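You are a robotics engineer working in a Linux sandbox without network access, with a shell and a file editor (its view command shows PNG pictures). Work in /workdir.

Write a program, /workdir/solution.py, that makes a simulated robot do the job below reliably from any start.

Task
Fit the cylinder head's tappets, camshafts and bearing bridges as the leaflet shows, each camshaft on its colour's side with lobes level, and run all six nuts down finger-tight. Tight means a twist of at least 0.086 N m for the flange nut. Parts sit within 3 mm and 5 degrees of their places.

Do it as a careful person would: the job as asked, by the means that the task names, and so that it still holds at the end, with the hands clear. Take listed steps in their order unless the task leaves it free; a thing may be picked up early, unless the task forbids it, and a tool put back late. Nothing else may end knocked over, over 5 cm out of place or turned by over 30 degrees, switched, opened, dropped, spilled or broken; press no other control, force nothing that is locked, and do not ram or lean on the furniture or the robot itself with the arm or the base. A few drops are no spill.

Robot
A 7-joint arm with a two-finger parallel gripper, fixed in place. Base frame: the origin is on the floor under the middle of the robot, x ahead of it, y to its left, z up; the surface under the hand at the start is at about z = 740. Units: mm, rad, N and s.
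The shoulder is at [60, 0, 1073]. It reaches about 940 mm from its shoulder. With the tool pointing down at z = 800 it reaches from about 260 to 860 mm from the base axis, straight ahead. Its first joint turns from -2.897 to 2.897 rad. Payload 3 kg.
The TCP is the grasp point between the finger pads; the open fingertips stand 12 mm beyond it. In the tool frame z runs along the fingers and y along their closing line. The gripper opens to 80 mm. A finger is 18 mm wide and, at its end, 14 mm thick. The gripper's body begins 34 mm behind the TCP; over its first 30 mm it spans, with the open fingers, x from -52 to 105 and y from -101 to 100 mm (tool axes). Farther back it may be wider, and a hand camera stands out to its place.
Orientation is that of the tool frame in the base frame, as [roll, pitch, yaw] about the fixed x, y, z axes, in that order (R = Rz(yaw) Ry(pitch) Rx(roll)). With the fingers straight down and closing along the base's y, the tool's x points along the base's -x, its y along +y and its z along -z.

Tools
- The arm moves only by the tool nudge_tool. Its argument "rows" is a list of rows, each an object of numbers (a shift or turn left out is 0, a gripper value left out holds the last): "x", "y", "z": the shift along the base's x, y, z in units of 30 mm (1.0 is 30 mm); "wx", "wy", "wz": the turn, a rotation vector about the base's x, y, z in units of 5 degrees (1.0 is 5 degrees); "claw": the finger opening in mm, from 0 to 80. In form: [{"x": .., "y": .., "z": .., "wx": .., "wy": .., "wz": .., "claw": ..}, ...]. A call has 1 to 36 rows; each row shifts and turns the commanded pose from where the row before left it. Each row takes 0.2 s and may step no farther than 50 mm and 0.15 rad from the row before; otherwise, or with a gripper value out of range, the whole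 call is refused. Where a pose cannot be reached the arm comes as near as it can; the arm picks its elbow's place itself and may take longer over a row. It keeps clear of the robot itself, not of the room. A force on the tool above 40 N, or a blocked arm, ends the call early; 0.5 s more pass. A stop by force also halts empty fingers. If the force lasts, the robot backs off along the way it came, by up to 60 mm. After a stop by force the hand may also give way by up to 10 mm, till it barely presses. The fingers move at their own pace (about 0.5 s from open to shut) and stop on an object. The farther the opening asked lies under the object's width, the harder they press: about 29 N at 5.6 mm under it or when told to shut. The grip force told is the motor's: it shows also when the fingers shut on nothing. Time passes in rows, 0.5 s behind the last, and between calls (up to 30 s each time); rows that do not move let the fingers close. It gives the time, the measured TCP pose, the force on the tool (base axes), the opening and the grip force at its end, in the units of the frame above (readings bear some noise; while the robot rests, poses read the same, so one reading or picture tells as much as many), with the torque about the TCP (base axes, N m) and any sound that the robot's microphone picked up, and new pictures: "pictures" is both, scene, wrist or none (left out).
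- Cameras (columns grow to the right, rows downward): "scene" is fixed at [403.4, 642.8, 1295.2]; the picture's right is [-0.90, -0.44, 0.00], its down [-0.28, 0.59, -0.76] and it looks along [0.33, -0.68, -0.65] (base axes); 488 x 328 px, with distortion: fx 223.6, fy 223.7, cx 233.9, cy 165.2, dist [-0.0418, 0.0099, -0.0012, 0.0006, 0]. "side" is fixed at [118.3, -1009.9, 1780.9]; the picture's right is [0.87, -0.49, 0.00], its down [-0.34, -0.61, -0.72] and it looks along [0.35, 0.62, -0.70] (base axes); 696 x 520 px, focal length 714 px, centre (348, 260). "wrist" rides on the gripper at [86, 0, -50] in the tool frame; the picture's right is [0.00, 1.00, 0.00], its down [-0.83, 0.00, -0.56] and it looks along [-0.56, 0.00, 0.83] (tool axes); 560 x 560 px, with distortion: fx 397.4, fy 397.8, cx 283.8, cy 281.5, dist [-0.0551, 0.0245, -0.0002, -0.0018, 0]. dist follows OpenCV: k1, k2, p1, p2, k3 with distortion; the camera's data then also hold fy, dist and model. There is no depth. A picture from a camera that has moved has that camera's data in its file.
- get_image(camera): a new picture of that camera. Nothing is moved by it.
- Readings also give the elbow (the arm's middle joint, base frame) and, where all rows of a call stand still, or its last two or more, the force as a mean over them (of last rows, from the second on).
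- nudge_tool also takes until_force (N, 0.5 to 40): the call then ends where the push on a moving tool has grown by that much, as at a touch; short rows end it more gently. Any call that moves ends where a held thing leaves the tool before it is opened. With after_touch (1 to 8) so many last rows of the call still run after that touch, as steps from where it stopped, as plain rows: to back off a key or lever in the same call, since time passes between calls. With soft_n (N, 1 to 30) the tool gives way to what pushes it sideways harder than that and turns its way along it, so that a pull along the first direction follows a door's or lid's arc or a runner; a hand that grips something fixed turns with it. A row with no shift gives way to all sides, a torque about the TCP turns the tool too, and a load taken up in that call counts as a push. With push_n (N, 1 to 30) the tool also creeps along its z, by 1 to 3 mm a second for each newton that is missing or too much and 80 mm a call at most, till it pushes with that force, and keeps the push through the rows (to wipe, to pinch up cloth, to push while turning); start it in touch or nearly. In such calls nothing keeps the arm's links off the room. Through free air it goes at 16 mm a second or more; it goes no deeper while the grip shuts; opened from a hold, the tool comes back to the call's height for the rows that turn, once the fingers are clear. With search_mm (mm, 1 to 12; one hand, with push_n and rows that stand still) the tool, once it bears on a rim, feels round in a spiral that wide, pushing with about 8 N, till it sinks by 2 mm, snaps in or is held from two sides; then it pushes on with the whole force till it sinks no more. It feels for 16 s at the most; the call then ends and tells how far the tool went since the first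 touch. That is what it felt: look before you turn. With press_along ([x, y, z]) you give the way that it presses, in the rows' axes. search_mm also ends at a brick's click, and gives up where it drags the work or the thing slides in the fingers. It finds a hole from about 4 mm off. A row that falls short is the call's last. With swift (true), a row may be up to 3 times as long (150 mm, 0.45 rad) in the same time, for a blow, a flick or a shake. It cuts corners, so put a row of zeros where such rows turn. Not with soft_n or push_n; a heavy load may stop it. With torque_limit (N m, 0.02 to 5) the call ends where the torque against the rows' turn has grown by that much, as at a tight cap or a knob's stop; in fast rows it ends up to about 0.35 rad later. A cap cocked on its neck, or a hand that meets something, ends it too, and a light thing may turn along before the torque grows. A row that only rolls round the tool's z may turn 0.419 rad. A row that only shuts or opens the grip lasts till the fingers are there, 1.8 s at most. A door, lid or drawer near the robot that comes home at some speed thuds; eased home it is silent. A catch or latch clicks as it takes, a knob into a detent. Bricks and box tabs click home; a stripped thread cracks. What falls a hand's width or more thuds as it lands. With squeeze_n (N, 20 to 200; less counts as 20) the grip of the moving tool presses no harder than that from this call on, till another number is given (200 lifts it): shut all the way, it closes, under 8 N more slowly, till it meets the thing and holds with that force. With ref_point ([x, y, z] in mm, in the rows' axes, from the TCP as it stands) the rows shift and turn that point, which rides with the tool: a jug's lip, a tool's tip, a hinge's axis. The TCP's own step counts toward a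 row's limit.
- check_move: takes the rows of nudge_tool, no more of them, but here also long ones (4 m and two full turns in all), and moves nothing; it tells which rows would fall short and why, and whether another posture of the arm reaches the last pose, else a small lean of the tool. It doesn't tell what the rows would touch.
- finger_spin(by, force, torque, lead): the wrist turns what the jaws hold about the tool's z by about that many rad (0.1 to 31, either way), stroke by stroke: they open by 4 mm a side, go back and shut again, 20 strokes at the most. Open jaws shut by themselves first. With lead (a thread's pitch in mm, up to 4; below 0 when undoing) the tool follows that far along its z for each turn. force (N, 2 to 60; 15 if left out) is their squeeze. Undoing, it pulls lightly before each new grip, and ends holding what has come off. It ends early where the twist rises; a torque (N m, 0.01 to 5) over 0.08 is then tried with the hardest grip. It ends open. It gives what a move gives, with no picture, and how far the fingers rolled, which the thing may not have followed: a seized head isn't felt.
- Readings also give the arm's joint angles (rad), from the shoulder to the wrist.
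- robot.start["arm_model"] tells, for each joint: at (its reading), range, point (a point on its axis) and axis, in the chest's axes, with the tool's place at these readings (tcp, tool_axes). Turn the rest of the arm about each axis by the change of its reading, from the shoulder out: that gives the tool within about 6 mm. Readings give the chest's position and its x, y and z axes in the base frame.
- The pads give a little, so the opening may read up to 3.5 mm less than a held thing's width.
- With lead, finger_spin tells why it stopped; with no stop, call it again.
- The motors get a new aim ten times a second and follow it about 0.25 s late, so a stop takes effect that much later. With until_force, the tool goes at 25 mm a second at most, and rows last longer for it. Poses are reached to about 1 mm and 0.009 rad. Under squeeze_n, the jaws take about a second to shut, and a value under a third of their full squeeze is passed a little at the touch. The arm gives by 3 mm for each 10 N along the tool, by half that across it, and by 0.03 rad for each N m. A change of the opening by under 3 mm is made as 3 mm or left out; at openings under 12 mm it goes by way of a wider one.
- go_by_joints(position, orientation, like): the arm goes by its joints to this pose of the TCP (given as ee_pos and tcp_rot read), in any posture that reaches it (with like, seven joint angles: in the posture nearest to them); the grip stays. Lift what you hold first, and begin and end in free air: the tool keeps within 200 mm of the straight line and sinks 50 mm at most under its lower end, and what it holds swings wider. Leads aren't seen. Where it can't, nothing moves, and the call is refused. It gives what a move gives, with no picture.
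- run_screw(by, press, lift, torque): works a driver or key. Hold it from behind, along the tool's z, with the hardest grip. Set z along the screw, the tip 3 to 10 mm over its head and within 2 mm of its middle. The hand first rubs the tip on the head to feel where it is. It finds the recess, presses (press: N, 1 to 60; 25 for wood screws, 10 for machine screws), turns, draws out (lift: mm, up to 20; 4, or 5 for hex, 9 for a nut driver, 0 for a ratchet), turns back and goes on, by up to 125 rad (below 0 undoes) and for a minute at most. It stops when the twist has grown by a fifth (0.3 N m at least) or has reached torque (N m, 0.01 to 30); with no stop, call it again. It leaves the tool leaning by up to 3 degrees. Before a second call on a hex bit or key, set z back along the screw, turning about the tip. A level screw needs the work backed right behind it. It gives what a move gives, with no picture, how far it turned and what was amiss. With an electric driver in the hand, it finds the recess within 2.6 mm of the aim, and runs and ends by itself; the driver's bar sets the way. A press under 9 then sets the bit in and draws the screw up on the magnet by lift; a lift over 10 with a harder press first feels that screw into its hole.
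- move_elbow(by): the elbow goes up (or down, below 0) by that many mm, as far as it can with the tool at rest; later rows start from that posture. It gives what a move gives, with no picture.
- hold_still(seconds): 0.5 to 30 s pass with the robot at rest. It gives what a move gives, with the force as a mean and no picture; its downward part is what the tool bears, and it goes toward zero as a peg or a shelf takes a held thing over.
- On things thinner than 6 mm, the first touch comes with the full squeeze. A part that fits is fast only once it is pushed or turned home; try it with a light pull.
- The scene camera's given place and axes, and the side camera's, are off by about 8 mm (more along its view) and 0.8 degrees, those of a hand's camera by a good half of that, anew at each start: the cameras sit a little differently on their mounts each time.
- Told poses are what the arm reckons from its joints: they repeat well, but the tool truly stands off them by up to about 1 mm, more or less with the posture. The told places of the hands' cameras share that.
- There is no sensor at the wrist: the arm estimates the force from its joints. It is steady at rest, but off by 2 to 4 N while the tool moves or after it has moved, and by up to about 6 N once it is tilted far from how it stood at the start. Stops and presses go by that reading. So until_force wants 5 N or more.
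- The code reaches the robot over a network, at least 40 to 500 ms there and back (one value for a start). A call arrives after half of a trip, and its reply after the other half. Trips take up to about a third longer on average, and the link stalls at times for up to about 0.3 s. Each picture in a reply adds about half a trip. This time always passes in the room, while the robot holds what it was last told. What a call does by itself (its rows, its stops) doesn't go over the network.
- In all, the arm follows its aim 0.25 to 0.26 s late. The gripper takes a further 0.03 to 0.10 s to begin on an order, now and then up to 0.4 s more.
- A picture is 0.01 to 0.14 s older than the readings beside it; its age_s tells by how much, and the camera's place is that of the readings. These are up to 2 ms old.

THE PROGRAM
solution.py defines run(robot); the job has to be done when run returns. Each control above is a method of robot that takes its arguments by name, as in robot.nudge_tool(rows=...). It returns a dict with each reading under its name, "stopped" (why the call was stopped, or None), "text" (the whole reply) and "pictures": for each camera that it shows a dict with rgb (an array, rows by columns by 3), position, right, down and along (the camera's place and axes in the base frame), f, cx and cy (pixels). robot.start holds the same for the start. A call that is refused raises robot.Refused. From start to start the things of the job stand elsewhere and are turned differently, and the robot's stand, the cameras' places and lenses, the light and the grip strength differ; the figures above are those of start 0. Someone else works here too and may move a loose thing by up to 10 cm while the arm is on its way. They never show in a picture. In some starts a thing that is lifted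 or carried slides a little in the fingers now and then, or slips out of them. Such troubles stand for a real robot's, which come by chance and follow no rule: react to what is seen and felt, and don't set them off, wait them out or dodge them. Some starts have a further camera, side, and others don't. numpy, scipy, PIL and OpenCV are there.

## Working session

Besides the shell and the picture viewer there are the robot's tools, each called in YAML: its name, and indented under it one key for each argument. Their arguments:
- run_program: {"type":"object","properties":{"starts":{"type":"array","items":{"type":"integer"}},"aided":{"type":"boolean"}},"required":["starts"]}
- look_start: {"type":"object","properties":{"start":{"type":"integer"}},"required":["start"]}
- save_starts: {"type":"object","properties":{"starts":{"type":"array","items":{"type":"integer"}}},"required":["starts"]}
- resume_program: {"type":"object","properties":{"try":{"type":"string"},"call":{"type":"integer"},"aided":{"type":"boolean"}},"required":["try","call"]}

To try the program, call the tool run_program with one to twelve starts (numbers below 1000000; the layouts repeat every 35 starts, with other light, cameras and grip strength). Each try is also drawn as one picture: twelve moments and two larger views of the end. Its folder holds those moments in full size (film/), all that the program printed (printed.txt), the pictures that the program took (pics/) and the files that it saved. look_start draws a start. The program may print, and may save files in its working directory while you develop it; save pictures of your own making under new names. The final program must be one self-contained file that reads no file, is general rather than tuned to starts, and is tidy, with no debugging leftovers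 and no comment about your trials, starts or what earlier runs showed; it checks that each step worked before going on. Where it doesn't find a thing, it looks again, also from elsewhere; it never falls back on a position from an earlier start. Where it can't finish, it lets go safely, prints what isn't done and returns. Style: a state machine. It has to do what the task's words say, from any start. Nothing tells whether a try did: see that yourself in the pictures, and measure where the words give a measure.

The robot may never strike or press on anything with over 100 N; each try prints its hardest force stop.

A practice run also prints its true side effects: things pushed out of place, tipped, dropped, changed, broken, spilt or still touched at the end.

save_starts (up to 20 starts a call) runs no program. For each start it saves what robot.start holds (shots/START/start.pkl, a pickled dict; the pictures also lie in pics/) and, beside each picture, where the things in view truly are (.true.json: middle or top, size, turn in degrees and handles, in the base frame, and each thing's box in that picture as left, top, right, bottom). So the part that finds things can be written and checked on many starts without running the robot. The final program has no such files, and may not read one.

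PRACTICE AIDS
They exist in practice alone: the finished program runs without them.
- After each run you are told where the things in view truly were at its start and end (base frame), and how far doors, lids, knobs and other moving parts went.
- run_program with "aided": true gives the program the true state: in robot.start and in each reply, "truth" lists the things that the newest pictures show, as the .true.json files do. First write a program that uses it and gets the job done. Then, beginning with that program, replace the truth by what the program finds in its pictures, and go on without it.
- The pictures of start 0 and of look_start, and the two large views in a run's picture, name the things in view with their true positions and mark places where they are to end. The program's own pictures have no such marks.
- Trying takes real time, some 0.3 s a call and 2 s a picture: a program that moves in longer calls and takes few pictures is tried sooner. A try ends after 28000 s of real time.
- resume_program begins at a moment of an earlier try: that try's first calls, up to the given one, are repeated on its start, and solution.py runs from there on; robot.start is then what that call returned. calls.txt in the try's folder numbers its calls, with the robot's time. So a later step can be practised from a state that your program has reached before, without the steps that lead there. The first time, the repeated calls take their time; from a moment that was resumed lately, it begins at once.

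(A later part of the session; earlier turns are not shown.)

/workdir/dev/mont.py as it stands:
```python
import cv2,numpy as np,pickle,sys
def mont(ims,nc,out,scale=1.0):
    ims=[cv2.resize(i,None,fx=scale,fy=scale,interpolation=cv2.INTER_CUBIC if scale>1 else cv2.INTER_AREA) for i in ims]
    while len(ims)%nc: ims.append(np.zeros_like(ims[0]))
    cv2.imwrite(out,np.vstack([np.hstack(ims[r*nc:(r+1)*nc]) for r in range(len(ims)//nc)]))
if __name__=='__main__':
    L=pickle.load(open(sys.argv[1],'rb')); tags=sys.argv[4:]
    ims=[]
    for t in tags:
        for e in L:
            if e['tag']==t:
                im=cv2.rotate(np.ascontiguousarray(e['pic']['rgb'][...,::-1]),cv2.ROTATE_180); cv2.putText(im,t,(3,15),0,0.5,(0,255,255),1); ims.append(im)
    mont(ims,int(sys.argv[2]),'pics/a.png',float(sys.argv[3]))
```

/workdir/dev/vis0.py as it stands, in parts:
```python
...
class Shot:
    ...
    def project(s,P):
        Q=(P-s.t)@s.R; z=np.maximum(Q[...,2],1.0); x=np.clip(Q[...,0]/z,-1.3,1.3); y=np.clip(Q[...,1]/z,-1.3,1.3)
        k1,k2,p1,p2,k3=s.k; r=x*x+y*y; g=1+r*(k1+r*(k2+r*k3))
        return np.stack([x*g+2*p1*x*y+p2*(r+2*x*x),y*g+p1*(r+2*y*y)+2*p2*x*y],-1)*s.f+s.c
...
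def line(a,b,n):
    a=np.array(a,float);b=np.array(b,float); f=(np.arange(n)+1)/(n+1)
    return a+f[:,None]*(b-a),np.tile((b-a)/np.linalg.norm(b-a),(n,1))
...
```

```bash
cd /workdir; head -c 6000 all.txt; ls shots/0 shots/0/pics; cat shots/0/pics/000_scene.true.json | head -c 3000
```

```text
0 [368.0, 308.6, 1110.3] [3.142, 0.0, -3.14] ['scene', 'wrist', 'side'] {'scene': (328, 488), 'wrist': (560, 560), 'side': (520, 696)} 397
     bearing bridge [18.0, 160.0, 22.0] [(492, 245, 751, -75), (439, 183, 751, -94), (492, 110, 751, -68)]
     blue inlet camshaft [249.0, 57.0, 57.0] [(601, -407, 781, -78)]
     flange nut [17.0, 17.0, 12.0] [(378, -260, 746, -85), (520, -257, 746, -87), (460, -312, 746, -55)]
     narrow bucket tappet [28.0, 28.0, 26.0] [(611, 221, 753, -95), (653, 79, 753, -75), (617, 302, 753, -92), (721, 177, 753, -94)]
     red exhaust camshaft [249.0, 57.0, 57.0] [(674, -393, 781, -78)]
     wide bucket tappet [32.0, 32.0, 26.0] [(521, 308, 753, -87), (619, 159, 753, -91), (665, 240, 753, -89), (703, 45, 753, -86)]
1 [77.4, 412.5, 1121.2] [3.14, -0.002, 3.14] ['scene', 'wrist', 'side'] {'scene': (328, 488), 'wrist': (560, 560), 'side': (520, 696)} 397
     bearing bridge [18.0, 160.0, 22.0] [(155, 546, 751, -36), (178, 487, 751, -46), (268, 354, 751, -36)]
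     blue inlet camshaft [249.0, 57.0, 57.0] [(690, 190, 781, -35)]
     flange nut [17.0, 17.0, 12.0] [(436, 135, 746, -80), (544, -11, 746, -36), (662, -19, 746, -61)]
     narrow bucket tappet [28.0, 28.0, 26.0] [(288, 500, 753, -61), (529, 511, 753, -61), (299, 634, 753, -23), (371, 466, 753, -79)]
     red exhaust camshaft [249.0, 57.0, 57.0] [(733, 250, 781, -35)]
     wide bucket tappet [32.0, 32.0, 26.0] [(185, 680, 753, -25), (243, 468, 753, -37), (322, 543, 753, -77), (447, 583, 753, -47)]
2 [551.4, 77.2, 1139.2] [3.141, -0.002, -3.14] ['scene', 'wrist', 'side'] {'scene': (328, 488), 'wrist': (560, 560), 'side': (520, 696)} 397
     bearing bridge [18.0, 160.0, 22.0] [(151, 503, 751, -55), (193, 472, 751, -42), (251, 388, 751, -22)]
     blue inlet camshaft [249.0, 57.0, 57.0] [(691, 172, 781, -21)]
     flange nut [17.0, 17.0, 12.0] [(545, 151, 746, -74), (572, 44, 746, -37), (635, -21, 746, -73)]
     narrow bucket tappet [28.0, 28.0, 26.0] [(282, 602, 753, -46), (471, 526, 753, -48), (224, 699, 753, -26), (447, 603, 753, -25)]
     red exhaust camshaft [249.0, 57.0, 57.0] [(718, 241, 781, -21)]
     wide bucket tappet [32.0, 32.0, 26.0] [(213, 623, 753, -62), (301, 531, 753, -69), (345, 677, 753, -28), (514, 561, 753, -57)]
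3 [342.2, 310.1, 1109.7] [3.14, 0.002, 3.141] ['scene', 'wrist', 'side'] {'scene': (328, 488), 'wrist': (560, 560), 'side': (520, 696)} 397
     bearing bridge [18.0, 160.0, 22.0] [(82, 625, 751, -71), (199, 444, 751, -40), (179, 526, 751, -55)]
     blue inlet camshaft [249.0, 57.0, 57.0] [(681, 208, 781, -30)]
     flange nut [17.0, 17.0, 12.0] [(471, 213, 746, -28), (414, 181, 746, -71), (470, 160, 746, -79)]
     narrow bucket tappet [28.0, 28.0, 26.0] [(222, 665, 753, -55), (332, 611, 753, -71), (331, 748, 753, -18), (396, 627, 753, -10)]
     red exhaust camshaft [249.0, 57.0, 57.0] [(718, 272, 781, -30)]
     wide bucket tappet [32.0, 32.0, 26.0] [(157, 722, 753, -44), (172, 602, 753, -57), (367, 685, 753, -18), (460, 594, 753, -14)]
4 [302.5, 412.0, 1093.0] [3.141, -0.002, -3.14] ['scene', 'wrist', 'side'] {'scene': (328, 488), 'wrist': (560, 560), 'side': (520, 696)} 397
     bearing bridge [18.0, 160.0, 22.0] [(110, 451, 751, -21), (166, 389, 751, -35), (258, 324, 751, -72)]
     blue inlet camshaft [249.0, 57.0, 57.0] [(689, 107, 781, -44)]
     flange nut [17.0, 17.0, 12.0] [(551, 103, 746, -28), (610, 95, 746, -36), (591, -37, 746, -78)]
     narrow bucket tappet [28.0, 28.0, 26.0] [(204, 532, 753, -79), (397, 418, 753, -47), (385, 613, 753, -7), (248, 501, 753, -22)]
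     red exhaust camshaft [249.0, 57.0, 57.0] [(741, 160, 781, -44)]
     wide bucket tappet [32.0, 32.0, 26.0] [(303, 663, 753, -24), (309, 467, 753, -23), (497, 587, 753, -43), (427, 480, 753, -59)]
5 [306.8, 468.3, 1113.2] [-3.141, 0.0, -3.141] ['scene', 'wrist', 'side'] {'scene': (328, 488), 'wrist': (560, 560), 'side': (520, 696)} 397
     bearing bridge [18.0, 160.0, 22.0] [(134, 541, 751, -41), (186, 490, 751, -33), (282, 424, 751, -70)]
     blue inlet camshaft [249.0, 57.0, 57.0] [(706, 178, 781, -52)]
     flange nut [17.0, 17.0, 12.0] [(491, 170, 746, -65), (557, 168, 746, -11), (563, 92, 746, -8)]
     narrow bucket tappet [28.0, 28.0, 26.0] [(294, 629, 753, -16), (444, 497, 753, -49), (216, 708, 753, -76), (285, 550, 753, -51)]
     red exhaust camshaft [249.0, 57.0, 57.0] [(764, 224, 781, -52)]
     wide bucket tappet [32.0, 32.0, 26.0] [(160, 641, 753, -16), (478, 557, 753, -24), (414, 631, 753, -70), (396, 548, 753, -67)]
6 [137.3, 399.3, 1097.9] [-3.141, 0.0, 3.141] ['scene', 'wrist', 'side'] {'scene': (328, 488), 'wrist': (560, 560), 'side': (520, 696)} 397
     bearing bridge [18.0, 160.0, 22.0] [(273, 418, 751, -64), (348, 395, 751, -50), (429, 309, 751, -25)]
     blue inlet camshaft [249.0, 57.0, 57.0] [(824, 109, 781, -58)]
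     flange nut [17.0, 17.0, 12.0] [(653, 24, 746, -84), (685, -41, 746, -45), (806, -88, 746, -24)]
     narrow bucket tappet [28.0, 28.0, 26.0] [(533, 483, 753, -60), (528, 395, 753, -42), (396, 587, 753, -47), (497, 437, 753, -23)]
     red exhaust camshaft [249.0, 57.0, 57.0] [(887, 147, 781, -58)]
     wide bucket tappet [32.0, 32.0, 26.0] [(349, 518, 753, -48), (454, 499, 753, -70), (474, 637, 753, -26), (587, 450, 753, -62)]
7 [403.1, 78.2, 1089.2] [3.142, -0.002, -3.141] ['scene', 'wrist', 'side'] {'scene': (328, 488), 'wrist': (560, 560), 'side': (520, 696)} 397
     bearing bridge [18.0, 160.0, 22.0] [(109, 522, 751, -45), (185, 485, 751, -49), (252, 378, 751, -67)]
     blue inlet camshaft [249.0, 57.0, 57.0] [(761, 167, 781, -51)]
     flange nut [17.0, 17.0, 12.0] [(646, 156, 746, -49), (598, 213, 746, -38), (574, -11, 746, -49)]
     narrow bucket tappet [28.0, 28.0, 26.0] [(289, 616, 753, -25), (375, 453, 753, -65), (240, 699, 753, -48), (253, 580, 753, -49)]
     red exhaust camshaft [249.0, 57.0, 57.0] [(818, 214, 781, -51)]
     wide bucket tappet [32.0, 32.0, 26.0] [(190, 663, 753, -51), (305, 543, 753, -39), (347, 699, 753, -68), (412, shots/0:
pics
start.pkl

shots/0/pics:
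000_scene.json
000_scene.png
000_scene.true.json
000_side.json
000_side.png
000_side.true.json
000_wrist.json
000_wrist.png
000_wrist.true.json
{"time_s": 0.0, "things": [{"name": "blue inlet camshaft", "centre": [601.0, -407.0, 781.0], "size": [249.0, 57.0, 57.0], "yaw": -78.0, "tilt": 0, "foot_top_z": [753.0, 810.0], "box": [282, 98, 291, 115]}, {"name": "wide bucket tappet", "centre": [521.0, 308.0, 753.0], "size": [32.0, 32.0, 26.0], "yaw": -87.0, "tilt": 0, "foot_top_z": [740.0, 766.0], "box": [237, 226, 250, 240]}, {"name": "wide bucket tappet", "centre": [619.0, 159.0, 753.0], "size": [32.0, 32.0, 26.0], "yaw": -91.0, "tilt": 0, "foot_top_z": [740.0, 766.0], "box": [230, 180, 239, 192]}, {"name": "wide bucket tappet", "centre": [665.0, 240.0, 753.0], "size": [32.0, 32.0, 26.0], "yaw": -89.0, "tilt": 0, "foot_top_z": [740.0, 766.0], "box": [205, 192, 215, 205]}, {"name": "wide bucket tappet", "centre": [703.0, 45.0, 753.0], "size": [32.0, 32.0, 26.0], "yaw": -86.0, "tilt": 0, "foot_top_z": [740.0, 766.0], "box": [223, 155, 231, 165]}, {"name": "red exhaust camshaft", "centre": [674.0, -393.0, 781.0], "size": [249.0, 57.0, 57.0], "yaw": -78.0, "tilt": 1, "foot_top_z": [753.0, 810.0], "box": [268, 96, 276, 113]}, {"name": "narrow bucket tappet", "centre": [611.0, 221.0, 753.0], "size": [28.0, 28.0, 26.0], "yaw": -95.0, "tilt": 0, "foot_top_z": [740.0, 766.0], "box": [224, 194, 233, 206]}, {"name": "narrow bucket tappet", "centre": [653.0, 79.0, 753.0], "size": [28.0, 28.0, 26.0], "yaw": -75.0, "tilt": 0, "foot_top_z": [740.0, 766.0], "box": [231, 164, 239, 174]}, {"name": "narrow bucket tappet", "centre": [617.0, 302.0, 753.0], "size": [28.0, 28.0, 26.0], "yaw": -92.0, "tilt": 0, "foot_top_z": [740.0, 766.0], "box": [209, 213, 219, 226]}, {"name": "narrow bucket tappet",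 "centre": [721.0, 177.0, 753.0], "size": [28.0, 28.0, 26.0], "yaw": -94.0, "tilt": 0, "foot_top_z": [740.0, 766.0], "box": [201, 175, 210, 186]}, {"name": "bearing bridge", "centre": [492.0, 245.0, 751.0], "size": [18.0, 160.0, 22.0], "yaw": -75.0, "tilt": 0, "foot_top_z": [740.0, 762.0], "box": [235, 212, 290, 229]}, {"name": "bearing bridge", "centre": [439.0, 183.0, 751.0], "size": [18.0, 160.0, 22.0], "yaw": -94.0, "tilt": 0, "foot_top_z": [740.0, 762.0], "box": [260, 198, 313, 226]}, {"name": "bearing bridge", "centre": [492.0, 110.0, 751.0], "size": [18.0, 160.0, 22.0], "yaw": -68.0, "tilt": 0, "foot_top_z": [740.0, 762.0], "box": [251, 184, 300, 195]}, {"name": "flange nut", "centre": [378.0, -260.0, 746.0], "size": [17.0, 17.0, 12.0], "yaw": -85.0, "tilt": 0, "foot_top_z": [740.0, 752.0]}, {"name": "flange nut", "centre": [520.0, -257.0, 746.0], "size": [17.0, 17.0, 12.0], "yaw": -87.0, "tilt": 0, "foot_top_z": [740.0, 752.0]}, {"name": "flange nut", "centre": [460.0, -312.0, 746.0], "size": [17.0, 17.0, 12.0], "yaw": -55.0, "tilt": 0, "foot_top_z": [740.0, 752.0]}]}
```

```bash
cd /workdir; python3 - <<'E'
import cv2, numpy as np, pickle
ims=[]
for s in range(35):
    im=cv2.imread(f'shots/{s}/pics/000_scene.png'); im=cv2.resize(im,(366,246)); cv2.putText(im,str(s),(3,18),0,0.6,(0,255,255),2); ims.append(im)
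ims.append(np.zeros_like(ims[0]))
cv2.imwrite('pics/a.png',np.vstack([np.hstack(ims[r*5:r*5+5]) for r in range(7)]))
print([ (s, list(pickle.load(open(f'shots/{s}/start.pkl','rb'))['pictures'])) for s in range(35) if 'side' not in pickle.load(open(f'shots/{s}/start.pkl','rb'))['pictures']])
st=pickle.load(open('shots/0/start.pkl','rb')); print({k:v for k,v in st.items() if k not in('pictures',)})
E
```

```text
[]
{'stopped': None, 'text': 'time: 0.0\nee_pos: [368.0, 308.6, 1110.3]\ntcp_rot: [3.142, 0.0, -3.14]\nforce: [0.0, 0.0, 0.0]\nft_torque: [0.0, 0.0, 0.0]\ngripper_width: 80.0\ngripper_force: 0.0\njoint angles: [0.763, -0.367, 0.021, 2.356, 0.009, 1.154, 0.778]\nelbow: [32.0, -23.9, 1398.0]\nchest position: [0.1, 0.0, 1072.9]\nchest axes: [[1.0, 0.0004, 0.0], [-0.0004, 1.0, 0.0], [0.0, 0.0, 1.0]]', 'time': 0.0, 'ee_pos': [368.0, 308.6, 1110.3], 'tcp_rot': [3.142, 0.0, -3.14], 'force': [0.0, 0.0, 0.0], 'ft_torque': [0.0, 0.0, 0.0], 'gripper_width': 80.0, 'gripper_force': 0.0, 'joint angles': [0.763, -0.367, 0.021, 2.356, 0.009, 1.154, 0.778], 'elbow': [32.0, -23.9, 1398.0], 'chest position': [0.1, 0.0, 1072.9], 'chest axes': [[1.0, 0.0004, 0.0], [-0.0004, 1.0, 0.0], [0.0, 0.0, 1.0]], 'arm_model': {'at': [0.76219, -0.36739, 0.02147, 2.35567, 0.00855, 1.15314, 0.77824], 'range': [[-2.86234, 2.86234], [-1.72788, 1.72788], [-2.86234, 2.86234], [0.10472, 3.03687], [-2.86234, 2.86234], [-0.57596, 3.12414], [-3.64774, 2.07694]], 'point': [[60.0, 0.0, 0.0], [60.0, 0.0, 0.0], [-22.1, -78.4, 294.9], [32.4, -23.9, 324.5], [305.5, 246.6, 244.2], [305.5, 246.6, 244.2], [368.1, 308.4, 137.2]], 'axis': [[0.0, 0.0, 1.0], [-0.6905, 0.7233, 0.0], [-0.2597, -0.248, 0.9333], [-0.7048, 0.7093, -0.0077], [0.6506, 0.6421, -0.4056], [-0.7024, 0.7118, 0.0001], [-0.0001, 0.0, -1.0]], 'slides':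 [False, False, False, False, False, False, False], 'tcp': [368.1, 308.4, 37.2], 'tool_axes': [[-1.0, -0.0006, 0.0001], [-0.0006, 1.0, 0.0], [-0.0001, 0.0, -1.0]]}}
```

View /workdir/pics/a.png

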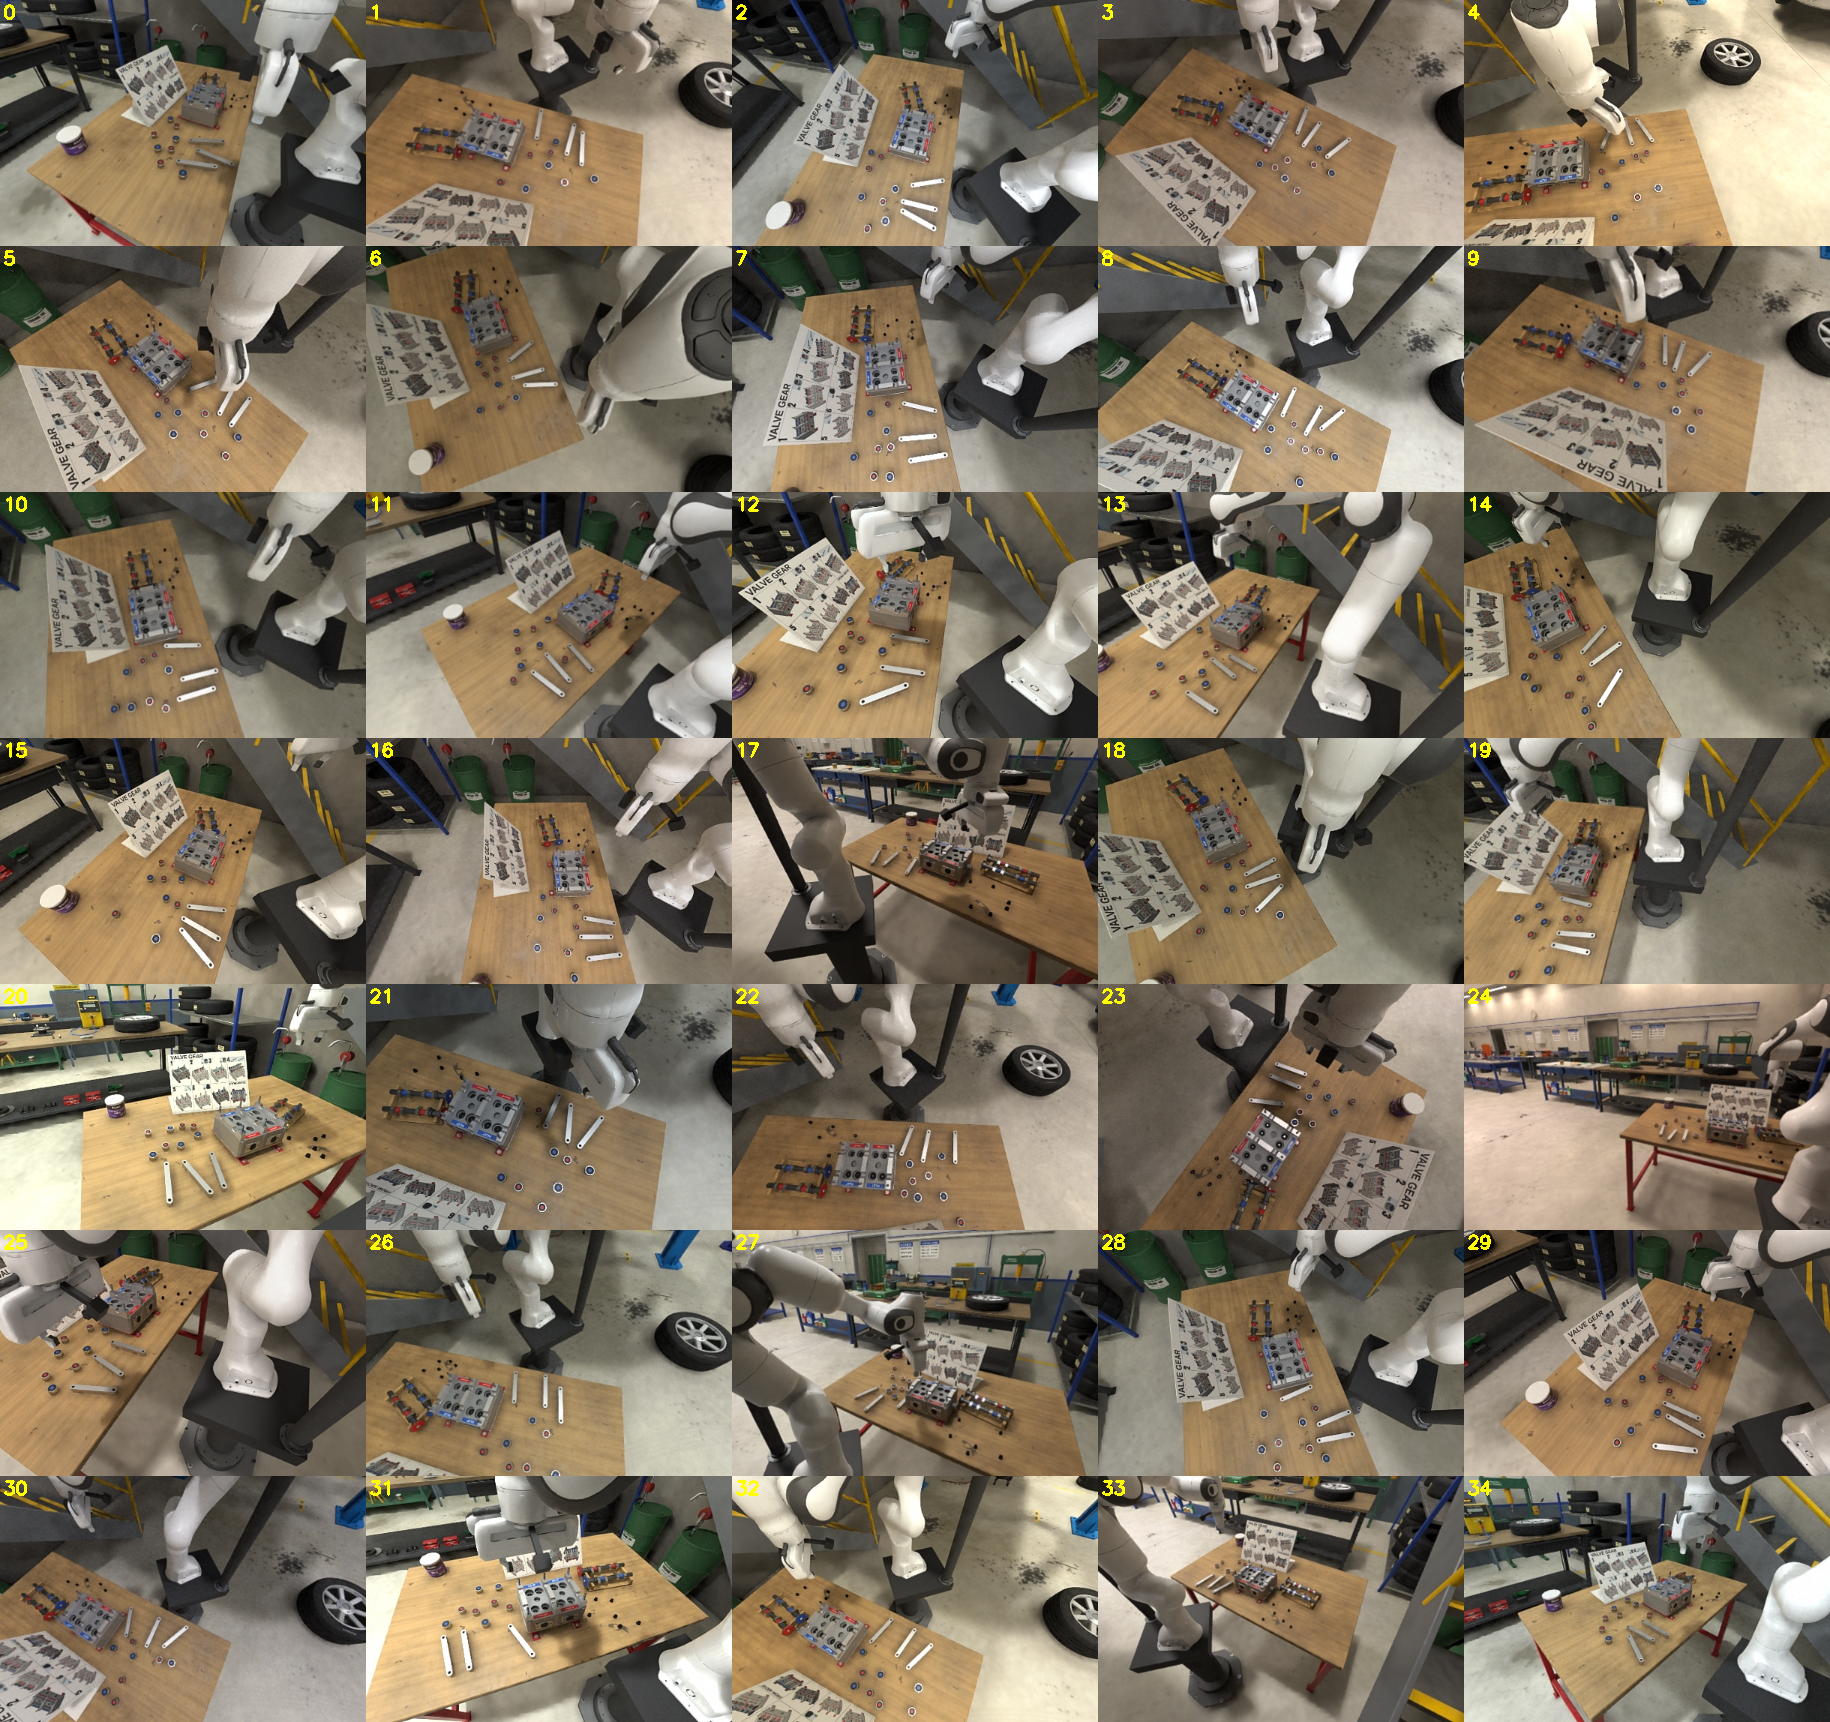

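View /workdir/start0/pics/000_side.png

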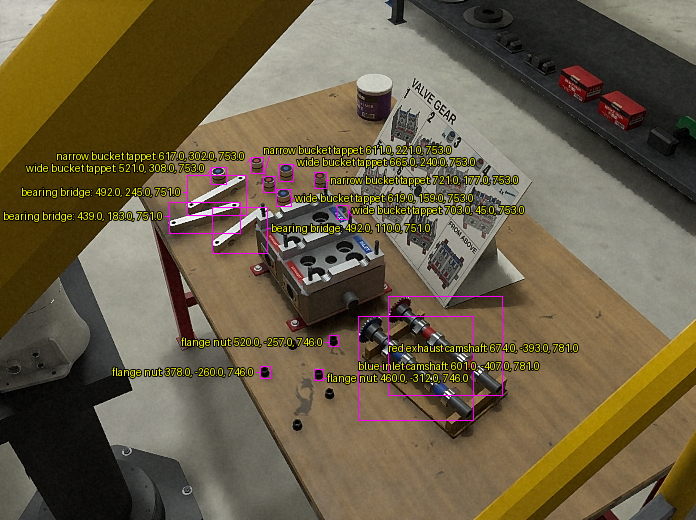

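```bash
cd /workdir; python3 - <<'E'
import numpy as np, pickle, json, glob
np.set_printoptions(precision=0,suppress=True,linewidth=200)
for s in range(35):
    st=pickle.load(open(f'shots/{s}/start.pkl','rb')); am=st['arm_model']
    sh=np.array(st['chest position'])+np.array(am['point'][0])@np.array(st['chest axes'])
    T={}
    for f in glob.glob(f'shots/{s}/pics/*.true.json'):
        for t in json.load(open(f))['things']: T[(t['name'],tuple(t['centre']))]=t
    out={}
    for (n,c),t in T.items():
        c=np.array(c)
        if 'camshaft' in n:
            y=np.radians(t['yaw']); c=c+np.array([np.cos(y),np.sin(y),0])*(12-48)
        out.setdefault(n.split()[-1],[]).append(np.hypot(*(c-sh)[:2]))
    print(s,sh,np.array(st['ee_pos']),{k:(int(min(v)),int(max(v)),len(v)) for k,v in out.items()}, [t['tilt'] for t in T.values() if 'cam' in t['name']])
E
```

```text
0 [  60.    0. 1073.] [ 368.  309. 1110.] {'camshaft': (650, 704, 2), 'tappet': (554, 684, 8), 'bridge': (420, 496, 3), 'nut': (410, 526, 3)} [0, 1]
1 [  60.    0. 1073.] [  77.  412. 1121.] {'camshaft': (636, 698, 2), 'tappet': (502, 699, 8), 'bridge': (410, 554, 3), 'nut': (399, 602, 3)} [0, 1]
2 [  60.    0. 1073.] [ 551.   77. 1139.] {'camshaft': (625, 674, 2), 'tappet': (583, 734, 8), 'bridge': (432, 511, 3), 'nut': (507, 575, 3)} [0, 1]
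3 [  60.    0. 1073.] [ 342.  310. 1110.] {'camshaft': (631, 690, 2), 'tappet': (612, 795, 8), 'bridge': (464, 625, 3), 'nut': (397, 462, 3)} [0, 1]
4 [  60.    0. 1073.] [ 302.  412. 1093.] {'camshaft': (617, 680, 2), 'tappet': (529, 731, 8), 'bridge': (379, 453, 3), 'nut': (501, 558, 3)} [0, 1]
5 [  60.    0. 1073.] [ 307.  468. 1113.] {'camshaft': (657, 727, 2), 'tappet': (594, 724, 8), 'bridge': (478, 545, 3), 'nut': (463, 524, 3)} [0, 1]
6 [  60.   -0. 1073.] [ 137.  399. 1098.] {'camshaft': (757, 827, 2), 'tappet': (593, 759, 8), 'bridge': (469, 488, 3), 'nut': (593, 751, 3)} [0, 1]
7 [  60.    0. 1073.] [ 403.   78. 1089.] {'camshaft': (705, 774, 2), 'tappet': (551, 755, 8), 'bridge': (423, 524, 3), 'nut': (514, 606, 3)} [0, 1]
8 [  60.    0. 1073.] [ 391.  123. 1114.] {'camshaft': (610, 674, 2), 'tappet': (544, 759, 8), 'bridge': (447, 515, 3), 'nut': (404, 498, 3)} [0, 1]
9 [  60.    0. 1073.] [ 347.  393. 1071.] {'camshaft': (611, 670, 2), 'tappet': (504, 761, 8), 'bridge': (419, 521, 3), 'nut': (304, 461, 3)} [0, 1]
10 [  60.    0. 1073.] [ 365.  164. 1136.] {'camshaft': (728, 792, 2), 'tappet': (624, 871, 8), 'bridge': (518, 566, 3), 'nut': (605, 744, 3)} [0, 1]
11 [  60.    0. 1073.] [ 367. -125. 1110.] {'camshaft': (612, 650, 2), 'tappet': (414, 674, 8), 'bridge': (360, 461, 3), 'nut': (409, 501, 3)} [0, 1]
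12 [  60.    0. 1073.] [ 359.  325. 1108.] {'camshaft': (750, 818, 2), 'tappet': (522, 751, 8), 'bridge': (432, 503, 3), 'nut': (467, 562, 3)} [0, 1]
13 [  60.   -0. 1073.] [ 548. -108. 1149.] {'camshaft': (681, 732, 2), 'tappet': (492, 724, 8), 'bridge': (382, 495, 3), 'nut': (473, 598, 3)} [0, 1]
14 [  60.    0. 1073.] [ 473.  106. 1048.] {'camshaft': (671, 739, 2), 'tappet': (582, 741, 8), 'bridge': (435, 544, 3), 'nut': (489, 569, 3)} [0, 1]
15 [  60.   -0. 1073.] [ 398.   90. 1152.] {'camshaft': (601, 653, 2), 'tappet': (589, 851, 8), 'bridge': (486, 567, 3), 'nut': (386, 454, 3)} [0, 1]
16 [  60.    0. 1073.] [ 407.  247. 1157.] {'camshaft': (682, 740, 2), 'tappet': (524, 765, 8), 'bridge': (445, 530, 3), 'nut': (521, 559, 3)} [0, 1]
17 [  60.    0. 1073.] [ 511.  -38. 1057.] {'camshaft': (719, 781, 2), 'tappet': (461, 722, 6), 'bridge': (386, 390, 3), 'nut': (502, 656, 5)} [0, 1]
18 [  60.    0. 1073.] [  22.  429. 1106.] {'camshaft': (607, 660, 2), 'tappet': (473, 790, 8), 'bridge': (437, 538, 3), 'nut': (406, 453, 3)} [0, 1]
19 [  60.    0. 1073.] [ 500.  191. 1106.] {'camshaft': (400, 473, 2), 'tappet': (547, 828, 8), 'bridge': (517, 644, 3), 'nut': (238, 256, 3)} [0, 1]
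20 [  60.    0. 1073.] [ 536.  -55. 1132.] {'camshaft': (491, 558, 2), 'tappet': (643, 833, 8), 'bridge': (507, 653, 3), 'nut': (274, 317, 3)} [0, 1]
21 [  60.   -0. 1073.] [ 258.  486. 1149.] {'camshaft': (621, 674, 2), 'tappet': (449, 781, 8), 'bridge': (444, 547, 3), 'nut': (480, 651, 3)} [0, 1]
22 [  60.    0. 1073.] [ 378.   65. 1114.] {'camshaft': (647, 713, 2), 'tappet': (527, 791, 8), 'bridge': (415, 540, 3), 'nut': (534, 565, 3)} [0, 1]
23 [  60.    0. 1073.] [ 142.  493. 1100.] {'camshaft': (769, 809, 2), 'tappet': (507, 688, 8), 'bridge': (371, 410, 3), 'nut': (659, 739, 3)} [0, 1]
24 [  60.   -0. 1073.] [  97. -513. 1081.] {'camshaft': (555, 629, 2), 'tappet': (565, 851, 8), 'bridge': (610, 745, 3), 'nut': (304, 500, 3)} [0, 1]
25 [  60.   -0. 1073.] [ 374.  309. 1061.] {'camshaft': (711, 776, 2), 'tappet': (546, 682, 8), 'bridge': (409, 486, 3), 'nut': (460, 656, 3)} [0, 1]
26 [  60.    0. 1073.] [ 369.  160. 1104.] {'camshaft': (707, 781, 2), 'tappet': (610, 828, 8), 'bridge': (464, 561, 3), 'nut': (518, 597, 3)} [0, 1]
27 [  60.    0. 1073.] [ 410.  157. 1067.] {'camshaft': (704, 773, 2), 'tappet': (490, 790, 8), 'bridge': (416, 500, 3), 'nut': (498, 647, 3)} [0, 1]
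28 [  60.   -0. 1073.] [ 531.   63. 1079.] {'camshaft': (612, 681, 2), 'tappet': (426, 702, 8), 'bridge': (388, 470, 3), 'nut': (378, 568, 3)} [0, 1]
29 [  60.    0. 1073.] [ 469.  259. 1123.] {'camshaft': (659, 713, 2), 'tappet': (531, 771, 8), 'bridge': (458, 505, 3), 'nut': (437, 543, 3)} [0, 1]
30 [  60.   -0. 1073.] [ 394.  -97. 1091.] {'camshaft': (720, 776, 2), 'tappet': (476, 720, 8), 'bridge': (394, 407, 3), 'nut': (439, 609, 3)} [0, 1]
31 [  60.    0. 1073.] [ 353.  435. 1069.] {'camshaft': (444, 516, 2), 'tappet': (656, 862, 8), 'bridge': (559, 804, 3), 'nut': (200, 383, 3)} [0, 1]
32 [  60.    0. 1073.] [ 441.  189. 1077.] {'camshaft': (655, 722, 2), 'tappet': (552, 746, 8), 'bridge': (431, 548, 3), 'nut': (488, 599, 3)} [0, 1]
33 [  60.   -0. 1073.] [ 330.  452. 1090.] {'camshaft': (639, 704, 2), 'tappet': (522, 670, 8), 'bridge': (370, 430, 3), 'nut': (481, 551, 3)} [0, 1]
34 [  60.   -0. 1073.] [ 368.   85. 1144.] {'camshaft': (678, 743, 2), 'tappet': (502, 690, 8), 'bridge': (433, 476, 3), 'nut': (542, 576, 3)} [0, 1]
```

```bash
cd /workdir; cat runs/007_start13/calls.txt | head -50; ls runs/007_start13; python3 - <<'E'
import pickle
for r in ('004','005','006','007'):
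    L=pickle.load(open(f'runs/{r}_start13/log.pkl','rb')); print(r,[e['tag'] for e in L])
print({k:v for k,v in L[0]['pic'].items() if k!='rgb'})
E
```

```text
1 3.0 s nudge_tool
2 4.3 s nudge_tool
3 4.4 s get_image
4 5.9 s nudge_tool
5 6.1 s get_image
6 7.2 s nudge_tool
7 7.3 s get_image
8 9.3 s nudge_tool
9 9.4 s get_image
10 11.3 s nudge_tool
11 12.8 s nudge_tool
12 12.9 s get_image
13 15.0 s nudge_tool
14 15.2 s get_image
15 16.1 s nudge_tool
16 17.1 s nudge_tool
17 17.3 s get_image
18 18.4 s nudge_tool
19 21.2 s nudge_tool
20 23.2 s nudge_tool
21 23.3 s get_image
22 24.8 s nudge_tool
23 25.0 s get_image
24 26.6 s nudge_tool
25 26.8 s get_image
26 28.7 s nudge_tool
27 28.8 s get_image
28 31.1 s nudge_tool
29 32.6 s nudge_tool
30 32.7 s get_image
31 35.2 s nudge_tool
32 35.4 s get_image
33 36.5 s nudge_tool
34 37.5 s nudge_tool
35 37.6 s get_image
36 38.7 s nudge_tool
37 41.0 s nudge_tool
38 42.2 s nudge_tool
39 42.4 s get_image
40 43.9 s nudge_tool
41 44.0 s get_image
42 45.7 s nudge_tool
43 45.8 s get_image
44 47.9 s nudge_tool
45 48.0 s get_image
46 50.1 s nudge_tool
47 51.6 s nudge_tool
48 51.7 s get_image
49 53.4 s nudge_tool
50 53.5 s get_image
calls.txt
film
film.png
log.pkl
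pics
printed.txt
solution.py
004 ['top', 'top2', 'h0', 'h45', 'h90', 'h135', 'h180', 'h90b', 'h0b', 'h-45', 'h-90', 'h-90b', 'hl', 'hr', 'up', 'leafR', 'leafL', 'camtop', 'cam0', 'cam90', 'camL', 'camR', 'cam-90', 'nut', 'nut2', 'nuts', 'parts', 'bridge', 'bridge2', 'tap']
005 ['claw40', 'claw20', 'claw13', 'claw0', 'claw30']
006 ['t1pre', 't1at', 't1held', 't1up', 't1over', 't1in', 't1out', 't2pre', 't2at', 't2held', 't2up', 't2over', 't2in', 't2out', 't3pre', 't3at', 't3held', 't3up', 't3over', 't3in', 't3out', 't4pre', 't4at', 't4held', 't4up', 't4over', 't4in', 't4out', 'cpre', 'cat', 'cheld', 'cup', 'chigh', 'cover', 'cin', 'cout', 'bpre', 'bat', 'bheld', 'bup', 'bover', 'bin', 'bout']
007 ['n1pre', 'n1at', 'n1held', 'n1over', 'n1on', 'n1spin0', 'n1spin1', 'n1out', 'n2pre', 'n2at', 'n2held', 'n2over', 'n2on', 'n2spin0', 'n2spin1', 'n2out']
{'position': array([ 463.4, -389.7,  850.7]), 'right': array([-0.406 ,  0.9139,  0.0034]), 'down': array([0.7568, 0.3342, 0.5619]), 'along': array([ 0.5123,  0.2307, -0.8272]), 'f': 397.4, 'cx': 283.8, 'cy': 281.5, 'fy': 397.8, 'dist': array([-0.0551,  0.0245, -0.0002, -0.0018,  0.    ]), 'model': 'radial', 'age_s': 0.032}
```

```bash
cd /workdir; cat > dev/handview.py <<'E'
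import sys; sys.path.insert(0,'dev')
from vis0 import *
import mont
boxes=[((-32,-102,-110),(32,102,-34)),((20,-25,-85),(105,25,-34)),((-52,-25,-85),(-20,25,-34)),((-125,-25,-160),(-30,25,-103)),((-9,40,-34),(9,54,12)),((-9,-54,-34),(9,-40,12))]
ims=[]
for s,cam in [(4,'scene'),(12,'scene'),(17,'scene'),(21,'scene'),(23,'scene'),(25,'scene'),(31,'scene'),(20,'scene'),(34,'scene'),(3,'scene'),(9,'scene'),(13,'scene')]:
    st=pickle.load(open(f'shots/{s}/start.pkl','rb')); sh=Shot(st['pictures'][cam]); R=Rot.from_euler('xyz',st['tcp_rot']).as_matrix(); p=np.array(st['ee_pos'])
    c=sh.project(p+R@[0,0,-70]); d=np.linalg.norm(p-sh.t); S=d/sh.f[0]*1.4
    M=np.array([[S,0,240-S*c[0]],[0,S,240-S*c[1]]]); im=cv2.warpAffine(np.ascontiguousarray(sh.rgb[...,::-1]),M,(480,480),flags=cv2.INTER_CUBIC)
    for lo,hi in boxes:
        C=np.array([[x,y,z] for x in (lo[0],hi[0]) for y in (lo[1],hi[1]) for z in (lo[2],hi[2])]); q=sh.project(C@R.T+p)*S+M[:,2]
        for i in range(8):
            for b in (1,2,4):
                if not i&b: cv2.line(im,tuple(q[i].astype(int)),tuple(q[i|b].astype(int)),(0,255,0),1)
    cv2.putText(im,str(s),(3,18),0,0.6,(0,255,255),2); ims.append(im)
mont.mont(ims,4,'pics/a.png')
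E
python3 dev/handview.py
```

```text
(no output)
```

View /workdir/pics/a.png

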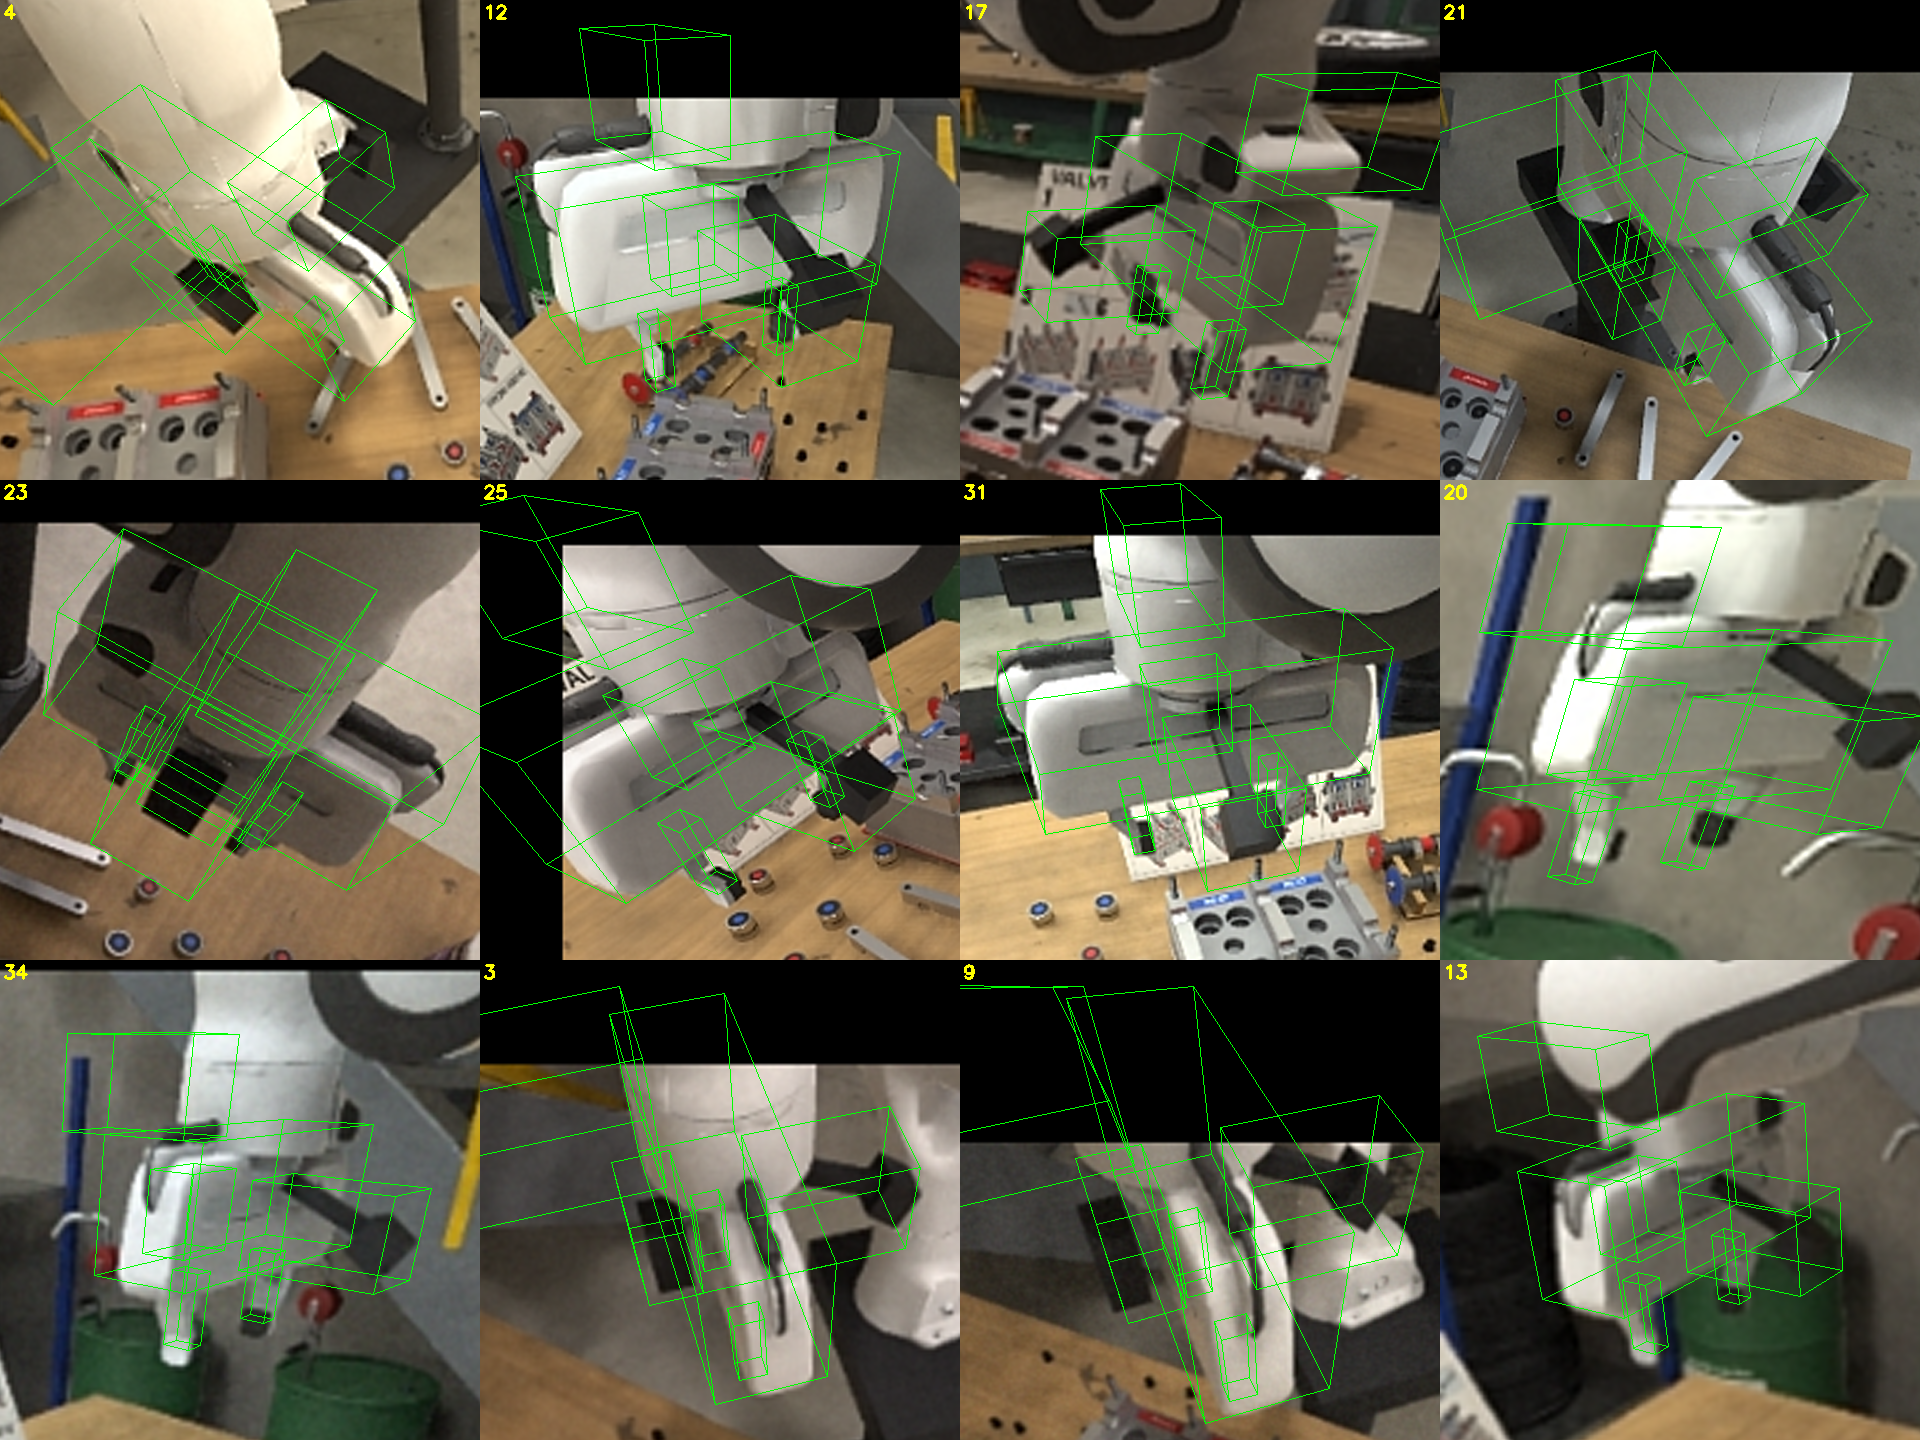

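```bash
cd /workdir; ls runs/007_start13/pics | head; cat runs/007_start13/pics/003_wrist.json; echo; tail -5 runs/007_start13/printed.txt | cut -c1-400; grep -n "check" -r runs/00*/printed.txt | head; cat runs/003_start13/printed.txt | cut -c1-700 | head -40
```

```text
143_wrist.json
143_wrist.png
145_wrist.json
145_wrist.png
147_wrist.json
147_wrist.png
152_wrist.json
152_wrist.png
154_wrist.json
154_wrist.png

chest axes: [[1.0, 0.0, 0.0], [0.0, 1.0, 0.0], [0.0, 0.0, 1.0]]
fingers rolled: 16.214
strokes: 8
stopped: the twist at the wrist rose to the torque asked for
to [ 643.8 -100.1  951.2] err [-0.1  0.   0.1] [0. 0. 0.] F [1.9, 0.0, -1.0] w 21.6 0.1 t 437.8 stop None q [-0.204, 0.272, 0.033, 2.035, -0.003, 0.836, -1.059]cat: runs/007_start13/pics/003_wrist.json: No such file or directory
cat: runs/003_start13/printed.txt: No such file or directory
```

```bash
cd /workdir; python3 dev/mont.py runs/004_start13/log.pkl 4 0.85 top top2 h90 up leafR camtop nuts parts bridge tap nut cam90
```

```text
(no output)
```

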